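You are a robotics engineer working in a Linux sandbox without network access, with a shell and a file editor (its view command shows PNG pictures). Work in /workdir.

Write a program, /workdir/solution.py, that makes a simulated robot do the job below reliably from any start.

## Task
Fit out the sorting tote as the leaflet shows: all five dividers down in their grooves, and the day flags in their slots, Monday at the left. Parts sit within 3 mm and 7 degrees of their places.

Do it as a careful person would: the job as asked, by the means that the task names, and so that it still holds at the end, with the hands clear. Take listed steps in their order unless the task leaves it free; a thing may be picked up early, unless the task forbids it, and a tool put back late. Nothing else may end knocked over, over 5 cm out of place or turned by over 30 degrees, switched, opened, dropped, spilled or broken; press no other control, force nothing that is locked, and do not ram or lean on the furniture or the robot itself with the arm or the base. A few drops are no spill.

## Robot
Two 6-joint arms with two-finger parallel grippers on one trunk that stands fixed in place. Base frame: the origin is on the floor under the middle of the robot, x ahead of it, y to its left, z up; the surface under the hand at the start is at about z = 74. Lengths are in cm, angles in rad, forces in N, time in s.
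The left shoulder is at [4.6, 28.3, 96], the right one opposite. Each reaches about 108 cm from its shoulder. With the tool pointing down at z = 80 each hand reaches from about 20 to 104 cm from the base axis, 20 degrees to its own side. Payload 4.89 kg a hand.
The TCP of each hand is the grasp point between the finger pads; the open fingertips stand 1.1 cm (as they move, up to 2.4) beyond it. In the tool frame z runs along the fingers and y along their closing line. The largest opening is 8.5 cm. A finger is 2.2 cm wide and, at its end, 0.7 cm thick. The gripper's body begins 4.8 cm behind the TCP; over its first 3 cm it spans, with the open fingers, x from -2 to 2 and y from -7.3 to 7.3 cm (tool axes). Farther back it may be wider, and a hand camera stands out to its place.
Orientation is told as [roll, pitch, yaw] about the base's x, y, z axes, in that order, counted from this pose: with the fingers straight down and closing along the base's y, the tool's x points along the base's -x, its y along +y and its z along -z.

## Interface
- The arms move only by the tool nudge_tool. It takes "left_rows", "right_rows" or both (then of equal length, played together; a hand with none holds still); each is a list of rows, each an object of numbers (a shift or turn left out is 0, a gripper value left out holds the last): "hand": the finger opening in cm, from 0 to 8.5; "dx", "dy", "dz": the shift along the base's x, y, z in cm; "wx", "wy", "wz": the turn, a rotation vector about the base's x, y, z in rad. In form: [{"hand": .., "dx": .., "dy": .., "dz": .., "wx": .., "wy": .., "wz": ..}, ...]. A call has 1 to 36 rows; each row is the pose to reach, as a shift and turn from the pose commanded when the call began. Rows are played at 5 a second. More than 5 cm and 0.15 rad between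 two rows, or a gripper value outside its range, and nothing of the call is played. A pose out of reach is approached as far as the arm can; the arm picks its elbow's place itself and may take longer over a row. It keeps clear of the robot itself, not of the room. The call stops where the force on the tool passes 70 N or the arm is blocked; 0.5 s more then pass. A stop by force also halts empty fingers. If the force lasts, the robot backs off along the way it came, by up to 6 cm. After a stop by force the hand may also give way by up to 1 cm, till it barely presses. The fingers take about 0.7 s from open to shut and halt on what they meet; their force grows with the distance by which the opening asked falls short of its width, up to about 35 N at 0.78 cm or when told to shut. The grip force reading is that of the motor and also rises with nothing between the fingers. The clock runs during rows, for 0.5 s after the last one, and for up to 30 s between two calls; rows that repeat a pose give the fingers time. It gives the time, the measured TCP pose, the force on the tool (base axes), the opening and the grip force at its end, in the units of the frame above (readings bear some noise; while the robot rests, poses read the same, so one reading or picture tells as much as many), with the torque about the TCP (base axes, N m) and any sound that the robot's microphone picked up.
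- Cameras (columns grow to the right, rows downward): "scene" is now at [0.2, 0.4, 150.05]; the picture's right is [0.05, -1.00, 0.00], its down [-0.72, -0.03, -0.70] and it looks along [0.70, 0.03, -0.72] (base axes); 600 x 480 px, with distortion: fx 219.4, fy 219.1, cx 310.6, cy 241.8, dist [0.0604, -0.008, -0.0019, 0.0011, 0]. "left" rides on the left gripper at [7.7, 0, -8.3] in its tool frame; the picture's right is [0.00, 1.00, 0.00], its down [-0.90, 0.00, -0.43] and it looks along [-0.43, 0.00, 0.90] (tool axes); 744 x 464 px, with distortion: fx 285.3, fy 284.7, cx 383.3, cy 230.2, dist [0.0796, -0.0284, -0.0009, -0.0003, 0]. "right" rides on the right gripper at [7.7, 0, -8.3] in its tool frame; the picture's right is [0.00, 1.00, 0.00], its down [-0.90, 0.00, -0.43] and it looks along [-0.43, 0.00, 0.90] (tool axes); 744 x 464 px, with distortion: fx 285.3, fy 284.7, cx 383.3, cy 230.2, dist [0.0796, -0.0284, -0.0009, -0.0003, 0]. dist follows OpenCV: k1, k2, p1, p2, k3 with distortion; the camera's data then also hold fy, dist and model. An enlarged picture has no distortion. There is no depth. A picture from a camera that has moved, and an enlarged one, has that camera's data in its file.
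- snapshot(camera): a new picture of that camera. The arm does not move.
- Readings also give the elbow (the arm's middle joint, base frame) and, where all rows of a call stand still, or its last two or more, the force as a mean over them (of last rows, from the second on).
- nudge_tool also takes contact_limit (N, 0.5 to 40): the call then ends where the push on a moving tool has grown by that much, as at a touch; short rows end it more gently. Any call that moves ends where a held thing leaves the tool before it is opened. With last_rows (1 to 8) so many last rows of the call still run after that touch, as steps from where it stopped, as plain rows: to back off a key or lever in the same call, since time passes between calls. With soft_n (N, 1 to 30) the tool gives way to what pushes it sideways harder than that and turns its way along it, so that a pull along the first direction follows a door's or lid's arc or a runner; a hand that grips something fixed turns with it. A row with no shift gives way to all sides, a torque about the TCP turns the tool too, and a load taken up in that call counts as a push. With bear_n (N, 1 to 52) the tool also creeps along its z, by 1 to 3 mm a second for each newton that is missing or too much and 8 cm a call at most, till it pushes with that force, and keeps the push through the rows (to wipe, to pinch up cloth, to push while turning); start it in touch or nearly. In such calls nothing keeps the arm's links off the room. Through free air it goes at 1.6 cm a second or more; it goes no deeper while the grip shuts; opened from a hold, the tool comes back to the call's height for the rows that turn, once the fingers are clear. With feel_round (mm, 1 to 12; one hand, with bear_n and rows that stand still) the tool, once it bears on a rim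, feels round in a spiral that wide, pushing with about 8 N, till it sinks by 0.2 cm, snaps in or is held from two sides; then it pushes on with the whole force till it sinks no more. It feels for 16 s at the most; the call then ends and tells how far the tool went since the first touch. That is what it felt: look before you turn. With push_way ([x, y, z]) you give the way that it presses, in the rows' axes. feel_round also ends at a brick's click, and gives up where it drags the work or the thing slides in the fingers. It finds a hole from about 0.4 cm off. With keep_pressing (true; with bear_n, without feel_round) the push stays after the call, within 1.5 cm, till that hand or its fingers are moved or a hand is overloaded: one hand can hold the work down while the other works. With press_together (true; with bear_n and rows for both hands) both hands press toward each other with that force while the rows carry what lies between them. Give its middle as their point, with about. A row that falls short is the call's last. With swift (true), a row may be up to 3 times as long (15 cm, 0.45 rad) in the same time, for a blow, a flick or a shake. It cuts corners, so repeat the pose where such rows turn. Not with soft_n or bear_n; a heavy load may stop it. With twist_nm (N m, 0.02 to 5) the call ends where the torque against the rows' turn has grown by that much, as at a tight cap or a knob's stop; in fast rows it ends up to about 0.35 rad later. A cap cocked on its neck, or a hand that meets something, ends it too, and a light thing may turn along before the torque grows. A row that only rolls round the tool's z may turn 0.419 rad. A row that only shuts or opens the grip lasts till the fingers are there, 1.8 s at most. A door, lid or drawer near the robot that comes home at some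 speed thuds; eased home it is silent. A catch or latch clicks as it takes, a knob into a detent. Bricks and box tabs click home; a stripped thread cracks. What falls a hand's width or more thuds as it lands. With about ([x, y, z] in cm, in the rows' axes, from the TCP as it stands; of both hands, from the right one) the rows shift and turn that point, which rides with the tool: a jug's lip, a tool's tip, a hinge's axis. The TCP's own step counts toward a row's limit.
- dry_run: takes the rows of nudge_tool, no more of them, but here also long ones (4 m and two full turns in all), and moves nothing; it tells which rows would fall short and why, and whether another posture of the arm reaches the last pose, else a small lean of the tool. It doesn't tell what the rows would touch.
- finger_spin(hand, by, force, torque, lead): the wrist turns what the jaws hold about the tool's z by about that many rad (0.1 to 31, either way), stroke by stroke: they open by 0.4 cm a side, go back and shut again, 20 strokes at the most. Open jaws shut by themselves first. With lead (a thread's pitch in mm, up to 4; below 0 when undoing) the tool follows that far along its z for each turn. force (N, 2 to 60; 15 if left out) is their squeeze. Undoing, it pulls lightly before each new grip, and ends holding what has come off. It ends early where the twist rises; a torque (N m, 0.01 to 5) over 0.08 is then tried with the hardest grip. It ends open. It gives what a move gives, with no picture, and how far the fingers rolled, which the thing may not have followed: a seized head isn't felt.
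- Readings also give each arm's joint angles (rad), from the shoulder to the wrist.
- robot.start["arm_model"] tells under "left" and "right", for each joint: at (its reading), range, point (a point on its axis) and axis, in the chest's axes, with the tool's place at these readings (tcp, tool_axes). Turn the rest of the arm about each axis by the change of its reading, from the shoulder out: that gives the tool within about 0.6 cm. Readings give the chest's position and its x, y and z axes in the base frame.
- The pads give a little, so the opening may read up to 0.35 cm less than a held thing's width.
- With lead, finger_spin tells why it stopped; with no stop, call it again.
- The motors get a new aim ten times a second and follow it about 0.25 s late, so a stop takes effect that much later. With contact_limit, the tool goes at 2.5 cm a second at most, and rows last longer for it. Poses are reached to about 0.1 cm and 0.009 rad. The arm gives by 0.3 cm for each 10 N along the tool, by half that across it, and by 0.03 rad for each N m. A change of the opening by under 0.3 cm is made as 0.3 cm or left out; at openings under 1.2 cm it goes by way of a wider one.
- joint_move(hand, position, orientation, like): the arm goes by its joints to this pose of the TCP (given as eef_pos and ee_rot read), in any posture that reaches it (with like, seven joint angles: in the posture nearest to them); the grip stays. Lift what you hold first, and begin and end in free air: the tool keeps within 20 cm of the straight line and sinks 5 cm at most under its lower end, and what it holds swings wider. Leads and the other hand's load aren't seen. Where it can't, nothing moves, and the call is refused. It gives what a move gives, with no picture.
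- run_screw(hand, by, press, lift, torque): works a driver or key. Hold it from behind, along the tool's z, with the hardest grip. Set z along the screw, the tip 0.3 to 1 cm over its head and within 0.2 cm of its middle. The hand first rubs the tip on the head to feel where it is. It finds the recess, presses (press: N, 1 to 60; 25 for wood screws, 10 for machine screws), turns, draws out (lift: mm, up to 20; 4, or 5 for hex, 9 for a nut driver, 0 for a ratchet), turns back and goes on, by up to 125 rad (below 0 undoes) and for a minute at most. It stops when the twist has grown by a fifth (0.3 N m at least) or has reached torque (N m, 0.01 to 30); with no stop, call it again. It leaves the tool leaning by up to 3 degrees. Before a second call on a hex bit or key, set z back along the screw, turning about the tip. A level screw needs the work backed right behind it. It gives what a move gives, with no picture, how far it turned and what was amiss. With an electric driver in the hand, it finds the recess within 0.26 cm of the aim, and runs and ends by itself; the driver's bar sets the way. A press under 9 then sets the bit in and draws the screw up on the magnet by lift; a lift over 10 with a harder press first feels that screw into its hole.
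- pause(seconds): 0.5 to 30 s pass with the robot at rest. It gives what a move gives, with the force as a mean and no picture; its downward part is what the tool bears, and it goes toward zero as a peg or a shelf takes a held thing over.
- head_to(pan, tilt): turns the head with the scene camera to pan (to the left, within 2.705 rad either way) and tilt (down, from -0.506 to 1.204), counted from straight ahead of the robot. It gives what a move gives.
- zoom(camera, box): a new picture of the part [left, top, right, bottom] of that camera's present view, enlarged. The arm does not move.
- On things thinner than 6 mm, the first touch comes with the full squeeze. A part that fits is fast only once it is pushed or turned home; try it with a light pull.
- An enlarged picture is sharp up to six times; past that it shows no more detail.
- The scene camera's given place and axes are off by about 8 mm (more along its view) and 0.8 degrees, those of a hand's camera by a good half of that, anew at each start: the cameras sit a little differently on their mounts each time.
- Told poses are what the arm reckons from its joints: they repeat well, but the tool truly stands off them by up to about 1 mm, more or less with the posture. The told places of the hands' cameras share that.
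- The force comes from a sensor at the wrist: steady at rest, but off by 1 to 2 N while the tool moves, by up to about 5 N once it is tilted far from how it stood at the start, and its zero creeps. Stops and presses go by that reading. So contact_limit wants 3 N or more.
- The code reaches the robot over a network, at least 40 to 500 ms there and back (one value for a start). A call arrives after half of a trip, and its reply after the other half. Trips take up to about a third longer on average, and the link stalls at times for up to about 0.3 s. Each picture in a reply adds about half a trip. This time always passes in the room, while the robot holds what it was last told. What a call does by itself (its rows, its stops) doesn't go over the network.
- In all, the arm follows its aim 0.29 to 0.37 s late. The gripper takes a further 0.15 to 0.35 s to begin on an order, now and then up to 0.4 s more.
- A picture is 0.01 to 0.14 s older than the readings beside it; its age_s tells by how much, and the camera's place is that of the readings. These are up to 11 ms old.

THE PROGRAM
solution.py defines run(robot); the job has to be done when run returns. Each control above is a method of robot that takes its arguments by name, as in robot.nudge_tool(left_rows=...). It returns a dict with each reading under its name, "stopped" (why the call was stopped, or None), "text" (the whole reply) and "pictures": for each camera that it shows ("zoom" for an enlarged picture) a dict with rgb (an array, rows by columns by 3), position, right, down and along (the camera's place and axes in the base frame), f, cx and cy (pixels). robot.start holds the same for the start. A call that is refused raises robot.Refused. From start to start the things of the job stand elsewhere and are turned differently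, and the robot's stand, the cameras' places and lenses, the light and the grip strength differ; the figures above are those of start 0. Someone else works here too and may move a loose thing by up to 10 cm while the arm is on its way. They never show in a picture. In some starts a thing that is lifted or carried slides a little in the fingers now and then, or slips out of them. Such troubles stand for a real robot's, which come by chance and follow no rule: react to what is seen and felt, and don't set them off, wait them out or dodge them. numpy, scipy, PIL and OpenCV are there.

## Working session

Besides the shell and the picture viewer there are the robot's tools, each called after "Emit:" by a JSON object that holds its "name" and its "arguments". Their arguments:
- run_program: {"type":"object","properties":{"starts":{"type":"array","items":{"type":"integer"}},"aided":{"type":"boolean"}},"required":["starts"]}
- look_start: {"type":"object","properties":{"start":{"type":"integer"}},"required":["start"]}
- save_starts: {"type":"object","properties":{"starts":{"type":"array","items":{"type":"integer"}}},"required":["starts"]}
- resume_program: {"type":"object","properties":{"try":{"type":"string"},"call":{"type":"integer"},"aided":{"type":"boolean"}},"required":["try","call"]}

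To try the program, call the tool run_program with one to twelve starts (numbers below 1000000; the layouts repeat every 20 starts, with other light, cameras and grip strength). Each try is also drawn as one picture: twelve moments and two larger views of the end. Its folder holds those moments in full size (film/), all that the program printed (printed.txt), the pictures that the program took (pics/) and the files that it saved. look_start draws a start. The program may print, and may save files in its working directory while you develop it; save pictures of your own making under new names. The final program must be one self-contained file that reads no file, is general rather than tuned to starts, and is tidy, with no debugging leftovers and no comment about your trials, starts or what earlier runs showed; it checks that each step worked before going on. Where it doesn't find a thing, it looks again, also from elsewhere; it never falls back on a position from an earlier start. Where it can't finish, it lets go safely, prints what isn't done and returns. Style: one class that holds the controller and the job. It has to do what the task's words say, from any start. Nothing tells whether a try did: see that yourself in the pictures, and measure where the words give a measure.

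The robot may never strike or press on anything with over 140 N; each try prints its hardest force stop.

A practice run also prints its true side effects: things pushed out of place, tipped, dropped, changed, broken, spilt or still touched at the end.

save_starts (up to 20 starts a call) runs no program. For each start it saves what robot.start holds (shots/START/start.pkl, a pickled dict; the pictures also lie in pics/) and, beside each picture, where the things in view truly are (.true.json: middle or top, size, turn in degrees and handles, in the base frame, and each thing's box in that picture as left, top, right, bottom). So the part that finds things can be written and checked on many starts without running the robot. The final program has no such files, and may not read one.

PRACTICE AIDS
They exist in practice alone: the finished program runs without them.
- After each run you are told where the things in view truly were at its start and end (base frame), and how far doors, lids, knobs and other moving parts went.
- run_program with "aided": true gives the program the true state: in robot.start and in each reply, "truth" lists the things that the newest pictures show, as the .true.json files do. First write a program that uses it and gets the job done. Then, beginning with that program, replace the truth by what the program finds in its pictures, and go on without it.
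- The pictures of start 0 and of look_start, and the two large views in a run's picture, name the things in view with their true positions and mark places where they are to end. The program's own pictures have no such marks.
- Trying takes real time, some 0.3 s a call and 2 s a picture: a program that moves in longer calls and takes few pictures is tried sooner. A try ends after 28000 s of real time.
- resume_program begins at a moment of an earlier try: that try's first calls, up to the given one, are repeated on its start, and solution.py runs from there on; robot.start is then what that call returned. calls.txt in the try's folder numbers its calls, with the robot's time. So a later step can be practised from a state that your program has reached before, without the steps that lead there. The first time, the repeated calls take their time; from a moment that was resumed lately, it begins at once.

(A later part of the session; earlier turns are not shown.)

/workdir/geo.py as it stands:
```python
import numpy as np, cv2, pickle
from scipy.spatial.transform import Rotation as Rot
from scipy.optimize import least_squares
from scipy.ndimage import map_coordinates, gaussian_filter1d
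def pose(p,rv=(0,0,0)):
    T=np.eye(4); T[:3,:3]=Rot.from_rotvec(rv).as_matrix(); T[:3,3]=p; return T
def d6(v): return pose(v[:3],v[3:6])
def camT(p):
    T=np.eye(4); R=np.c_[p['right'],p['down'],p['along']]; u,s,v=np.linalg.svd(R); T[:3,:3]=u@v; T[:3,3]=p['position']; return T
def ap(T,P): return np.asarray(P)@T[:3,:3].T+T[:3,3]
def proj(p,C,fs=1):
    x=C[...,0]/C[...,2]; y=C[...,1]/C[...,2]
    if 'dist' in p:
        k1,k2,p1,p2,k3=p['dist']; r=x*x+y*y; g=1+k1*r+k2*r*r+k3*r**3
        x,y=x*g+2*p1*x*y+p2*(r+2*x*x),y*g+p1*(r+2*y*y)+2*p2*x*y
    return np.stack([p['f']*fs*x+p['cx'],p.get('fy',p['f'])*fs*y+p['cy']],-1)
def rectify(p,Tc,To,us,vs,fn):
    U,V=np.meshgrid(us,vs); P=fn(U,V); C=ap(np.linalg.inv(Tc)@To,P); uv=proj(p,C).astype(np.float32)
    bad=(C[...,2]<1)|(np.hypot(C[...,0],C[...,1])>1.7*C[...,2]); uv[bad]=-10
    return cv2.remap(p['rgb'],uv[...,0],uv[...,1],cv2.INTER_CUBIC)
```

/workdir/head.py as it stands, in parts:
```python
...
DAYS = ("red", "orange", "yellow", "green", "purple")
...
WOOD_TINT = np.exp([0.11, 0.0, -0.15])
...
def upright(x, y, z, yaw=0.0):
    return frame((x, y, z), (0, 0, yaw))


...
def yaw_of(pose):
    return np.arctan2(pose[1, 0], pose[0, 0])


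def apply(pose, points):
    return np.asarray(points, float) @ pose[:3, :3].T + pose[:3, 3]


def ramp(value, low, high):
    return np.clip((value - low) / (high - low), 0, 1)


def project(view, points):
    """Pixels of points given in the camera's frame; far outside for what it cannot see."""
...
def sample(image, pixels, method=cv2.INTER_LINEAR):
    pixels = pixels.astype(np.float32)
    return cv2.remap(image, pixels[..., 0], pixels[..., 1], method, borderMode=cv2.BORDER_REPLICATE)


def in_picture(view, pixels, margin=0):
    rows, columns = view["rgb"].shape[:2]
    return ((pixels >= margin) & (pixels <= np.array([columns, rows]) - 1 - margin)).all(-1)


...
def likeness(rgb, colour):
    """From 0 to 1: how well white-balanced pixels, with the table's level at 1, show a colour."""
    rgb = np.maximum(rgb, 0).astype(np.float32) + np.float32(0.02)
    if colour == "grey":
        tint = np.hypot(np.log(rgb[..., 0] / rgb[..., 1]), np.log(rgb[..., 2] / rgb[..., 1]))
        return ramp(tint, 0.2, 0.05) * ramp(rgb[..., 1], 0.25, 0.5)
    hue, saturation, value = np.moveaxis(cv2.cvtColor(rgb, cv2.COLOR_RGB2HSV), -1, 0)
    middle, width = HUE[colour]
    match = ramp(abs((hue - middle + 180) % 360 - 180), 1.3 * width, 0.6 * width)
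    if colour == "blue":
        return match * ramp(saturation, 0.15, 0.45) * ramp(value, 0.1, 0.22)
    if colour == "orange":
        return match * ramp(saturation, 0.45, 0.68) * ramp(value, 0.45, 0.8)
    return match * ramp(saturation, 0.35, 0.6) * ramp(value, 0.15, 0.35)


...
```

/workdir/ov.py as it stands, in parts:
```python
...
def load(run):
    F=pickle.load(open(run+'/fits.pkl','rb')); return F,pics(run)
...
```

View /workdir/v/m.jpg

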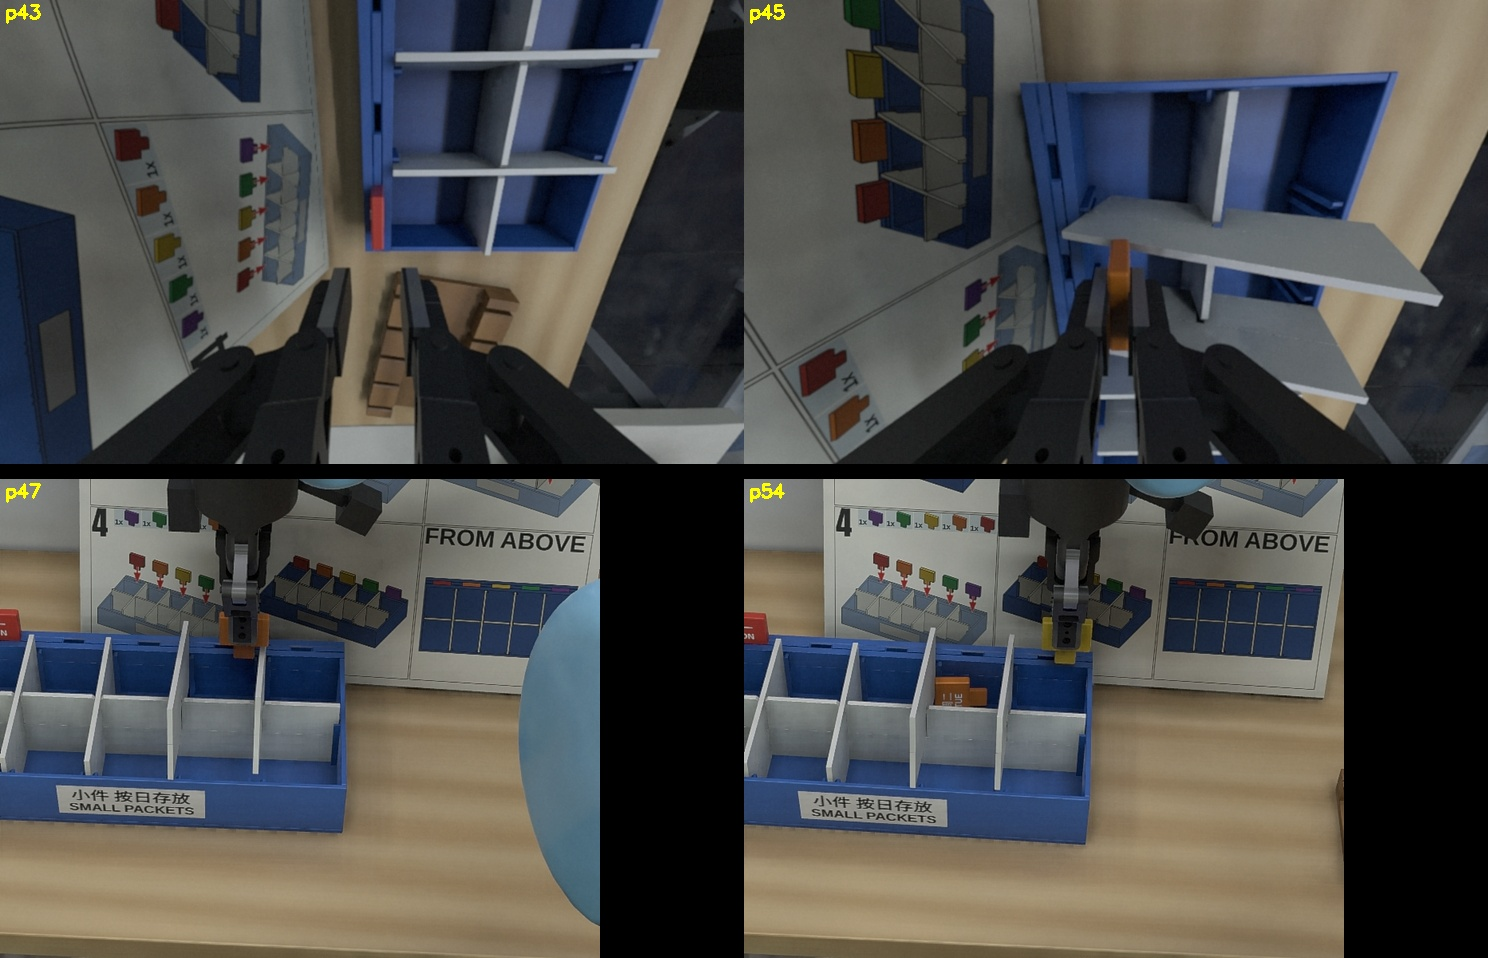

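```bash
cd /workdir; python3 - <<'E'
import re
s=open('head.py').read()
old=s[s.index('    if colour == "grey":'):s.index('    hue, saturation')]
new='''    if colour == "grey":
        red, blue = np.log(rgb[..., 0] / rgb[..., 1]), np.log(rgb[..., 2] / rgb[..., 1])
        return (ramp(blue - red, -0.22, -0.08) * ramp(blue - red, 0.7, 0.35)
                * ramp(abs(blue + red), 0.5, 0.25) * ramp(rgb[..., 1], 0.25, 0.5))
'''
s=s.replace(old,new)
open('head.py','w').write(s)
E
cat > search.py <<'E'


def white_of(rgb):
    """The colour that a camera gives to white, judged by the table's wood."""
    rgb = cv2.blur(rgb, (5, 5))[::2, ::2].reshape(-1, 3) + 1.0
    red, blue = np.log(rgb[:, 0] / rgb[:, 1]), np.log(rgb[:, 2] / rgb[:, 1])
    wood = (red - blue > 0.2) & (red - blue < 0.6) & (red > -0.02) & (red < 0.3) & (rgb[:, 1] > 70)
    return (np.median(rgb[wood], 0) / WOOD_TINT).astype(np.float32)


def match_top(view, kind, colour, centre, radius, count=6):
    """The likeliest poses of an upright thing near a centre, from the look of its top."""
    foot, level, length, width, border = TOPS[kind]
    step = min(border / 3, 0.4)
    axis = np.arange(-radius, radius, step)
    ground = np.stack([*np.meshgrid(axis + centre[0], axis + centre[1]), np.full((len(axis),) * 2, level)], -1)
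    pixels = project(view, apply(inv(view["pose"]), ground))
    rgb = sample(view["rgb"], pixels)
    shown = (likeness(rgb, colour) * in_picture(view, pixels)).astype(np.float32)
    if colour == "grey":
        shown *= rgb[..., 1]
    along, across, rim = (int(size / step / 2) * 2 + 1 for size in (length, width, border))
    best, turn = np.zeros_like(shown), np.zeros_like(shown)
    for yaw in np.arange(-np.pi / 2, np.pi / 2, min(border / length, 0.1)):
        warp = cv2.getRotationMatrix2D((len(axis) / 2,) * 2, np.degrees(yaw), 1)
        turned = cv2.warpAffine(shown, warp, shown.shape)
        sides, ends = cv2.blur(turned, (along, rim)), cv2.blur(turned, (3 * rim, across))
        flanks = [np.roll(sides, sign * (across + rim) // 2, 0) for sign in (-1, 1)]
        flanks += [np.roll(ends, sign * (along + 3 * rim) // 2, 1) for sign in (-1, 1)]
        score = cv2.blur(turned, (along, across)) - (np.max(flanks, 0) + np.mean(flanks, 0)) / 2
        score = cv2.warpAffine(score, warp, shown.shape, flags=cv2.WARP_INVERSE_MAP | cv2.INTER_LINEAR)
        turn[score > best] = yaw
        best = np.maximum(best, score)
    poses = []
    while len(poses) < count and best.max() > 0.1:
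        peak = np.unravel_index(best.argmax(), best.shape)
        poses.append((upright(*ground[peak][:2], foot, turn[peak]),best.max()))
        offset = abs(apply(inv(poses[-1][0]), ground))
        best[(offset[..., 0] < length / 2) & (offset[..., 1] < width / 2 + 2 * border)] = 0
    return poses
E
cat > t_search.py <<'E'
import pickle,json,time,sys
exec(open('head.py').read()); exec(open('fitting.py').read())
TOPS={"tote":(74,76.5,16.4,31.75,2.0),"long":(74.8,80.8,30.9,0.4,0.4),"short":(74.8,80.8,13.9,0.4,0.4),"flag":(74.9,77.9,3.8,1.0,0.8)}
exec(open('search.py').read())
from geo import camT
np.set_printoptions(precision=2,suppress=True,linewidth=200)
def things(s):
    T=[]
    for c in('scene','left','right'):
        for t in json.load(open(f'shots/{s}/pics/000_{c}.true.json'))['things']:
            if not any(u['centre']==t['centre'] and u['name']==t['name'] for u in T): T.append(t)
    return T
def err(p,T,name):
    c=[t for t in T if t['name']==name]; t=min(c,key=lambda t:norm(p[:2,3]-t['centre'][:2]))
    a=np.degrees(yaw_of(p))-t['yaw']+(90 if 'tote' in name else 0)
    return f"({p[0,3]-t['centre'][0]:.1f},{p[1,3]-t['centre'][1]:.1f},{(a+90)%180-90:.0f})"
for s in range(20):
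    d=pickle.load(open(f'shots/{s}/start.pkl','rb')); T=things(s); V={}
    for c,p in d['pictures'].items():
        w=white_of(p['rgb']); V[c]=dict(p,pose=camT(p),rgb=p['rgb']/w,white=w)
    t0=time.time()
    if sys.argv[1]=='tote':
        print(s,[[err(p,T,'sorting tote')+f'{sc:.2f}' for p,sc in match_top(V[c],'tote','blue',(60,0),60,2)] for c in V],round(time.time()-t0,1))
    tc=[t for t in T if t['name']=='sorting tote'][0]['centre']
    if sys.argv[1]=='div':
        print(s,*[err(p,T,'long divider')+f'{sc:.2f}' for p,sc in match_top(V['left'],'long','grey',(tc[0],tc[1]+28),35,2)],'|',*[err(p,T,'short divider')+f'{sc:.2f}' for p,sc in match_top(V['left'],'short','grey',(tc[0],tc[1]+28),35,5)],round(time.time()-t0,1))
    if sys.argv[1]=='flag':
        print(s,*[' '.join(err(p,T,c+' day flag')+f'{sc:.2f}' for p,sc in match_top(V['right'],'flag',c,(tc[0],tc[1]-28),30,2))+' |' for c in DAYS],round(time.time()-t0,1))
E
python3 t_search.py tote; python3 t_search.py div; python3 t_search.py flag
```

```text
0 [['(1.3,-1.1,-3)0.59', '(-63.1,-37.9,-26)0.40'], ['(0.5,-0.7,8)0.60', '(48.9,32.9,-89)0.28'], ['(0.5,-9.1,-26)0.43', '(7.7,-13.1,77)0.31']] 0.3
1 [['(3.5,0.5,1)0.56', '(49.5,23.3,-39)0.40'], ['(0.3,1.7,24)0.39', '(6.7,10.5,-74)0.28'], ['(51.5,6.1,-79)0.68', '(1.1,-1.5,24)0.40']] 0.3
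2 [['(-0.6,2.5,3)0.64', '(37.0,12.1,14)0.33'], ['(5.0,-8.3,-83)0.51', '(2.2,-16.7,20)0.32'], ['(49.4,6.9,-66)0.54', '(0.6,-1.5,-14)0.43']] 0.2
3 [['(1.6,1.6,6)0.46', '(54.8,8.0,89)0.43'], ['(0.8,-0.0,12)0.60', '(22.8,-16.8,-5)0.28'], ['(53.2,-7.2,75)0.71', '(0.8,-1.2,-17)0.47']] 0.2
4 [['(0.5,1.8,-4)0.68', '(60.9,-61.0,-4)0.58'], ['(0.9,-0.2,1)0.79', '(47.3,39.0,-73)0.28'], ['(0.1,-1.0,-22)0.50', '(6.5,-11.0,64)0.31']] 0.2
5 [['(0.5,0.3,-1)0.59', '(41.7,-2.1,-19)0.36'], ['(12.9,-15.7,56)0.28', '(17.3,-52.9,-82)0.27'], ['(2.5,0.7,-13)0.65', '(38.5,-18.5,-19)0.45']] 0.3
6 [['(0.9,0.1,-2)0.65', '(-68.3,-47.9,-82)0.59'], ['(0.9,0.5,27)0.47', '(8.5,7.7,84)0.25'], ['(0.9,-0.7,-8)0.69', '(24.5,-17.5,4)0.30']] 0.2
7 [['(5.9,3.0,39)0.41', '(-68.5,64.2,-76)0.40'], ['(1.9,4.2,-36)0.40', '(-2.9,-52.2,-70)0.26'], ['(1.5,1.0,4)0.74', '(24.3,-14.6,10)0.23']] 0.3
8 [['(-61.3,-53.0,-88)0.72', '(2.7,2.6,-2)0.59'], ['(0.3,-3.8,-2)0.68', '(8.7,-1.4,84)0.22'], ['(50.7,24.6,-54)0.64', '(1.1,-1.0,21)0.46']] 0.3
9 [['(0.9,0.9,-2)0.58', '(43.7,9.3,-36)0.35'], ['(1.3,-1.9,-2)0.79', '(51.3,31.3,-82)0.23'], ['(53.3,-0.3,81)0.57', '(0.1,-1.9,-30)0.42']] 0.3
10 [['(2.1,-0.8,-4)0.59', '(42.1,8.4,-27)0.37'], ['(0.1,0.4,7)0.68', '(46.9,32.0,-67)0.28'], ['(0.9,0.4,-4)0.75', '(52.9,2.0,76)0.64']] 0.3
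11 [['(-0.5,-0.0,-2)0.71', '(44.3,16.4,4)0.36'], ['(-0.5,1.2,4)0.52', '(5.5,11.6,-76)0.32'], ['(1.5,-2.4,-25)0.39', '(49.1,2.0,-13)0.36']] 0.3
12 [['(1.7,0.3,1)0.64', '(-56.3,56.3,84)0.51'], ['(12.1,-15.7,47)0.32', '(-5.1,-13.3,90)0.25'], ['(0.5,2.7,1)0.55', '(41.3,-21.3,42)0.47']] 0.3
13 [['(2.3,0.8,2)0.47', '(-52.1,-37.2,-33)0.36'], ['(0.3,-3.6,-4)0.70', '(8.3,-6.8,53)0.23'], ['(47.1,-1.2,-10)0.64', '(56.3,2.4,90)0.52']] 0.3
14 [['(-3.0,-0.3,-2)0.71', '(-59.8,-47.5,-88)0.46'], ['(-0.2,-0.7,4)0.62', '(36.2,19.7,15)0.25'], ['(40.6,8.1,-25)0.54', '(-1.0,-0.7,-14)0.45']] 0.2
15 [['(2.1,-1.3,-2)0.56', '(-54.3,-19.3,-36)0.32'], ['(1.3,1.5,15)0.44', '(7.3,11.9,-71)0.26'], ['(50.9,12.3,-88)0.60', '(0.5,-0.5,-14)0.48']] 0.2
16 [['(1.5,0.3,6)0.67', '(54.3,11.9,-69)0.36'], ['(-2.5,-1.3,23)0.40', '(54.7,5.1,-74)0.37'], ['(0.7,-3.3,-28)0.39', '(55.1,-4.9,-80)0.33']] 0.2
17 [['(3.4,0.8,3)0.49', '(41.8,2.0,-14)0.37'], ['(-0.2,-0.4,9)0.68', '(7.8,6.8,-72)0.24'], ['(-0.6,-1.6,-26)0.44', '(5.0,-11.6,83)0.27']] 0.2
18 [['(1.9,-1.4,1)0.58', '(-64.9,63.8,-85)0.46'], ['(1.1,7.8,24)0.45', '(23.5,-13.8,-5)0.30'], ['(0.7,1.4,1)0.80', '(38.3,-17.8,-5)0.35']] 0.2
19 [['(1.2,0.6,6)0.48', '(52.4,18.2,89)0.41'], ['(0.8,1.4,18)0.42', '(6.4,10.6,-74)0.28'], ['(45.6,7.8,-68)0.62', '(-0.0,-2.2,18)0.41']] 0.3
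0 (-10.3,-15.1,-0)0.42 (29.4,-27.7,-88)0.41 | (0.5,-1.0,-2)0.62 (0.8,-0.9,-2)0.51 (0.6,-0.9,0)0.49 (0.5,-0.8,0)0.46 (28.9,-18.8,41)0.45 2.7
1 (6.4,-15.8,0)0.51 (13.9,-33.1,-24)0.42 | (0.5,0.1,1)0.55 (18.0,-12.0,52)0.52 (0.6,0.2,-0)0.50 (0.5,0.2,-0)0.49 (0.5,0.1,-2)0.47 2.4
2 (-7.3,-16.2,-1)0.40 (15.1,-21.5,-7)0.38 | (-0.7,-0.2,-0)0.50 (-0.4,-0.2,1)0.48 (-0.5,-0.2,-0)0.45 (14.9,-31.1,-25)0.43 (-0.5,-0.3,-0)0.41 2.6
3 (15.7,-28.0,-9)0.44 (15.1,-35.9,-21)0.43 | (23.6,-19.5,27)0.59 (-0.2,0.1,-1)0.57 (-0.3,-0.0,-2)0.56 (-0.0,0.1,-1)0.55 (0.1,0.1,-1)0.52 2.5
4 (1.8,-0.3,1)0.50 (17.5,-40.5,-22)0.44 | (-0.7,0.1,0)0.77 (-0.6,0.1,0)0.74 (-0.7,0.1,0)0.71 (-0.8,0.1,0)0.66 (20.0,-29.4,12)0.51 2.6
5 (-1.6,-15.9,-0)0.53 (0.5,-0.0,-0)0.48 | (-0.2,-0.0,-1)0.97 (-0.2,-0.0,-1)0.78 (-0.2,0.1,-1)0.72 (-0.0,-0.0,-1)0.68 (8.8,-21.3,-44)0.57 2.8
6 (17.1,-33.6,-29)0.52 (-2.1,-12.4,-0)0.51 | (-0.2,-0.5,1)0.66 (-0.3,-0.4,-1)0.58 (-0.3,-0.4,-1)0.55 (16.8,-17.4,-31)0.51 (-0.2,-0.2,-1)0.49 3.5
7 (-6.8,-11.5,-0)0.53 (28.6,-45.7,1)0.49 | (-0.1,0.5,-1)0.70 (0.1,0.3,1)0.70 (0.0,0.6,-1)0.66 (0.0,0.7,-1)0.65 (16.5,-27.1,62)0.54 3.1
8 (-0.1,-0.0,-1)0.48 (13.3,24.8,-8)0.46 | (0.2,-0.0,-2)0.62 (0.4,-0.0,-2)0.61 (-10.0,4.4,0)0.53 (-2.8,-0.0,2)0.46 (18.9,25.3,-54)0.43 3.3
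9 (13.5,-32.1,-33)0.46 (-8.5,-16.2,0)0.44 | (-1.1,-0.6,1)0.63 (-0.6,-0.8,-0)0.61 (-0.5,-0.8,-0)0.59 (18.0,-18.6,-28)0.53 (-0.7,-0.8,-0)0.52 3.7
10 (-3.6,-0.5,0)0.53 (-3.3,-12.8,1)0.48 | (-0.2,-0.7,1)0.82 (-0.5,-0.7,-0)0.80 (-0.2,-0.7,-0)0.68 (-0.4,-0.5,1)0.66 (27.7,-12.0,57)0.46 3.3
11 (27.8,-28.0,-89)0.43 (26.8,-28.3,87)0.42 | (0.2,-0.6,0)0.53 (30.7,-26.9,-84)0.53 (31.8,-27.3,-82)0.51 (0.3,-0.6,0)0.50 (-0.0,-0.5,0)0.49 2.9
12 (1.0,0.5,0)0.53 (-1.4,-15.4,0)0.47 | (-0.2,0.5,1)0.89 (-0.1,0.4,1)0.86 (-0.1,0.4,-0)0.80 (0.1,0.5,-0)0.77 (15.5,-23.9,41)0.55 3.1
13 (-1.1,-34.9,-74)0.56 (-17.1,-37.2,-74)0.55 | (0.2,-0.3,0)0.57 (0.1,-0.3,0)0.52 (-0.0,-0.1,0)0.51 (3.3,-25.9,-76)0.46 (-19.3,-11.2,-74)0.45 2.9
14 (-1.5,0.4,-1)0.57 (0.7,-15.6,1)0.42 | (-0.6,0.4,-1)0.79 (-0.6,0.4,-1)0.75 (-0.6,0.4,-1)0.74 (17.7,-26.4,0)0.57 (-2.0,0.4,2)0.52 3.6
15 (-1.5,0.7,1)0.49 (18.5,-38.9,-28)0.41 | (-0.6,0.7,1)0.63 (-0.4,0.7,1)0.58 (-0.2,0.8,1)0.57 (-0.2,0.6,-1)0.53 (-9.2,3.9,-1)0.50 3.9
16 (-2.7,-8.9,-1)0.45 (-1.2,-0.6,-1)0.44 | (-0.1,-0.6,-0)0.66 (-0.7,-0.6,-0)0.61 (-1.1,-0.6,2)0.61 (-1.0,-0.6,-2)0.61 (-9.8,2.1,-2)0.51 3.7
17 (-3.4,-16.4,0)0.42 (14.3,-32.2,-41)0.40 | (-1.4,-0.3,-2)0.69 (-1.2,-0.2,2)0.63 (-1.2,-0.4,-2)0.62 (-1.2,-0.4,-2)0.60 (8.1,-26.3,-61)0.47 3.3
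18 (-0.1,0.3,0)0.66 (-4.5,-7.7,-0)0.56 | (-0.5,0.3,1)1.06 (-0.3,0.3,1)0.90 (-0.3,0.3,1)0.85 (-0.3,0.3,1)0.84 (21.0,-24.0,67)0.51 3.4
19 (-1.0,-0.0,-0)0.56 (2.9,-17.3,-1)0.51 | (-0.2,-0.5,-0)0.89 (-0.1,-0.5,-0)0.85 (-0.0,-0.4,-0)0.73 (0.2,-0.4,-0)0.71 (-10.2,5.5,-0)0.48 3.4
0 (0.5,-0.4,3)0.60 (-0.5,-2.5,-39)0.21 | (0.4,-0.3,3)0.65 (-13.5,-25.7,-68)0.56 | (0.0,-0.3,-22)0.41 (-0.5,-2.2,-39)0.20 | (0.5,-0.6,3)0.67 (-0.0,1.5,26)0.23 | (0.3,-0.1,3)0.75 (-0.2,-2.3,-28)0.31 | 0.2
1 (0.0,0.9,1)0.64 (-1.0,-1.3,-41)0.21 | (-0.2,0.8,1)0.68 (-10.9,-28.0,-70)0.49 | (-0.4,0.9,1)0.48 (0.1,-1.2,35)0.20 | (-0.0,0.9,1)0.73 (-0.6,-1.2,-24)0.23 | (-0.1,1.0,1)0.78 (-0.6,-1.1,-30)0.27 | 0.2
2 (0.9,0.3,4)0.70 (0.4,-1.9,-27)0.29 | (0.8,0.1,4)0.79 (0.6,2.2,27)0.22 | (0.8,0.1,-10)0.59 (1.6,1.9,-33)0.24 | (0.7,-0.1,4)0.68 (19.6,38.6,4)0.24 | (0.9,0.4,4)0.87 (0.6,-1.7,-16)0.25 | 0.2
3 (-0.4,-0.1,3)0.53 (-2.2,1.0,49)0.25 | (-0.4,0.0,3)0.68 (-16.7,-23.4,49)0.48 | (18.6,22.8,-62)0.45 (-1.2,0.4,26)0.43 | (-0.7,0.5,9)0.65 (0.4,-1.1,-8)0.37 | (-0.4,0.1,-2)0.69 (0.4,-1.8,-20)0.28 | 0.2
4 (0.4,-0.2,-2)0.60 (-0.4,1.9,38)0.24 | (0.3,-0.3,-2)0.73 (-0.3,1.9,27)0.35 | (-0.1,0.7,27)0.41 (11.1,35.3,-2)0.38 | (0.2,-0.2,-2)0.83 (-0.3,1.9,27)0.34 | (0.2,-0.1,-2)0.71 (-0.3,2.1,32)0.23 | 0.2
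5 (0.5,-0.1,3)0.69 (17.0,25.5,-39)0.27 | (22.0,28.8,-51)0.13 | (0.2,0.2,-2)0.69 (13.8,25.6,-62)0.29 | (0.4,-0.0,-2)0.57 (18.3,28.0,-31)0.24 | (22.6,29.9,-31)0.18 (24.4,15.0,-31)0.12 | 0.2
6 (0.1,0.2,-19)0.52 (-0.4,-2.0,-50)0.20 | (-20.8,-25.2,67)0.54 (-0.0,0.2,-19)0.46 | (-0.4,0.2,38)0.36 (1.0,-1.4,61)0.21 | (-0.0,0.2,4)0.62 (-1.3,1.8,38)0.29 | (0.1,0.2,-2)0.58 (-0.2,-1.9,-44)0.28 | 0.2
7 (0.5,-0.3,4)0.46 (-1.7,-1.4,-84)0.32 | (-23.3,-27.4,90)0.54 (0.1,-0.5,4)0.47 | (-1.5,0.0,4)0.33 (0.6,-0.5,4)0.29 | (0.3,-0.7,4)0.52 (-1.1,1.5,67)0.38 | (0.3,-0.3,4)0.56 (-1.9,-1.6,-84)0.25 | 0.2
8 (-0.2,0.9,5)0.73 (-1.0,-1.2,-32)0.38 | (-0.5,0.7,5)0.75 (-0.3,2.9,-15)0.26 | (-0.2,0.7,5)0.56 (-0.8,-1.4,-26)0.28 | (-0.6,0.4,5)0.73 (-0.3,-1.7,28)0.20 | (-0.5,0.9,5)0.80 (-1.0,-1.2,-20)0.29 | 0.2
9 (0.3,-1.0,0)0.69 (0.8,0.9,20)0.29 | (0.4,-0.8,0)0.61 (-0.2,-2.7,20)0.28 | (0.3,-0.7,6)0.55 (-0.3,-2.6,20)0.27 | (0.1,-1.0,-5)0.64 (31.0,33.1,12)0.28 | (0.4,-0.7,0)0.72 (-0.1,-2.6,20)0.28 | 0.2
10 (0.2,0.2,-8)0.63 (-0.6,2.3,32)0.21 | (0.2,0.4,3)0.70 (0.7,-1.5,21)0.31 | (0.1,0.1,15)0.50 (-0.7,2.0,38)0.23 | (0.4,0.1,-8)0.71 (-0.1,2.2,21)0.23 | (0.3,0.0,-8)0.69 (0.3,-2.1,-22)0.24 | 0.2
11 (0.1,0.6,-24)0.50 (-1.5,-0.8,-64)0.25 | (0.1,0.4,-13)0.48 (-16.1,-26.8,-64)0.47 | (-0.4,0.6,-35)0.37 (21.2,33.2,7)0.30 | (0.1,0.5,7)0.57 (-0.4,2.6,36)0.31 | (0.4,0.7,-7)0.52 (-0.9,-1.1,-41)0.32 | 0.2
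12 (0.1,0.4,-1)0.79 (-0.2,2.5,16)0.26 |  | (-0.0,0.4,-1)0.80 (-0.0,-1.7,-15)0.31 | (20.2,26.3,-1)0.11 (20.2,28.4,-1)0.11 |  | 0.2
13 (-0.1,0.6,4)0.74 (0.5,2.5,24)0.32 | (-0.3,0.2,4)0.76 (0.3,2.1,24)0.36 | (-0.2,0.4,-7)0.64 (-1.3,-1.2,-24)0.28 | (-0.2,0.6,4)0.55 (23.8,31.8,16)0.24 | (-0.1,0.7,-1)0.71 (-0.6,-1.1,24)0.35 | 0.2
14 (-0.0,-0.2,-8)0.58 (-0.0,-2.3,-33)0.24 | (-0.1,-0.2,4)0.68 (0.4,-2.0,-19)0.32 | (-0.2,-0.4,-19)0.48 (-0.2,1.7,-44)0.19 | (-0.1,0.1,-2)0.66 (0.2,-2.0,-27)0.29 | (0.0,-0.2,4)0.74 (-0.5,1.9,-19)0.26 | 0.2
15 (-0.3,-0.3,-10)0.61 (-1.3,1.9,36)0.24 | (-0.3,-0.1,-10)0.75 (-13.1,-24.4,-87)0.56 | (-0.5,-0.3,19)0.48 (-1.3,1.6,36)0.25 | (-0.3,-0.2,1)0.74 (-0.8,1.7,19)0.33 | (-0.1,-0.4,1)0.67 (-0.7,1.5,19)0.31 | 0.2
16 (-0.5,0.5,3)0.51 (-2.3,1.8,54)0.35 | (-22.8,-26.4,89)0.51 (-0.4,0.2,3)0.50 | (-0.7,-0.4,37)0.36 (-1.8,1.5,43)0.31 | (-0.6,0.4,9)0.61 (-1.7,2.0,26)0.45 | (-0.4,0.2,-3)0.52 (-2.0,1.8,49)0.36 | 0.2
17 (0.1,-0.0,6)0.53 (1.1,2.1,-42)0.16 | (-0.2,-0.2,-2)0.55 (-0.7,1.9,35)0.25 | (-0.3,-0.3,29)0.36 (-0.8,1.5,75)0.21 | (-0.0,-0.4,6)0.68 (-0.8,1.7,40)0.30 | (-0.2,-0.0,-8)0.63 (-0.8,-1.9,-25)0.30 | 0.2
18 (0.4,-0.6,5)0.46 (-0.6,1.5,51)0.16 | (0.1,-0.6,5)0.47 (-17.0,-29.7,-66)0.47 | (0.7,-0.9,5)0.37 (-0.7,1.2,68)0.20 | (0.1,-0.9,5)0.69 (28.6,27.9,-66)0.38 | (0.4,-0.4,5)0.55 (26.5,13.4,-32)0.39 | 0.2
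19 (0.6,0.0,6)0.55 (0.9,-2.1,35)0.17 | (-14.8,-27.4,-71)0.63 (0.4,-0.2,6)0.53 | (0.3,-0.2,-31)0.38 (1.3,1.4,-77)0.16 | (0.3,-0.4,6)0.69 (0.0,1.8,35)0.31 | (0.2,0.1,6)0.60 (-0.3,-2.0,-25)0.25 | 0.2
```

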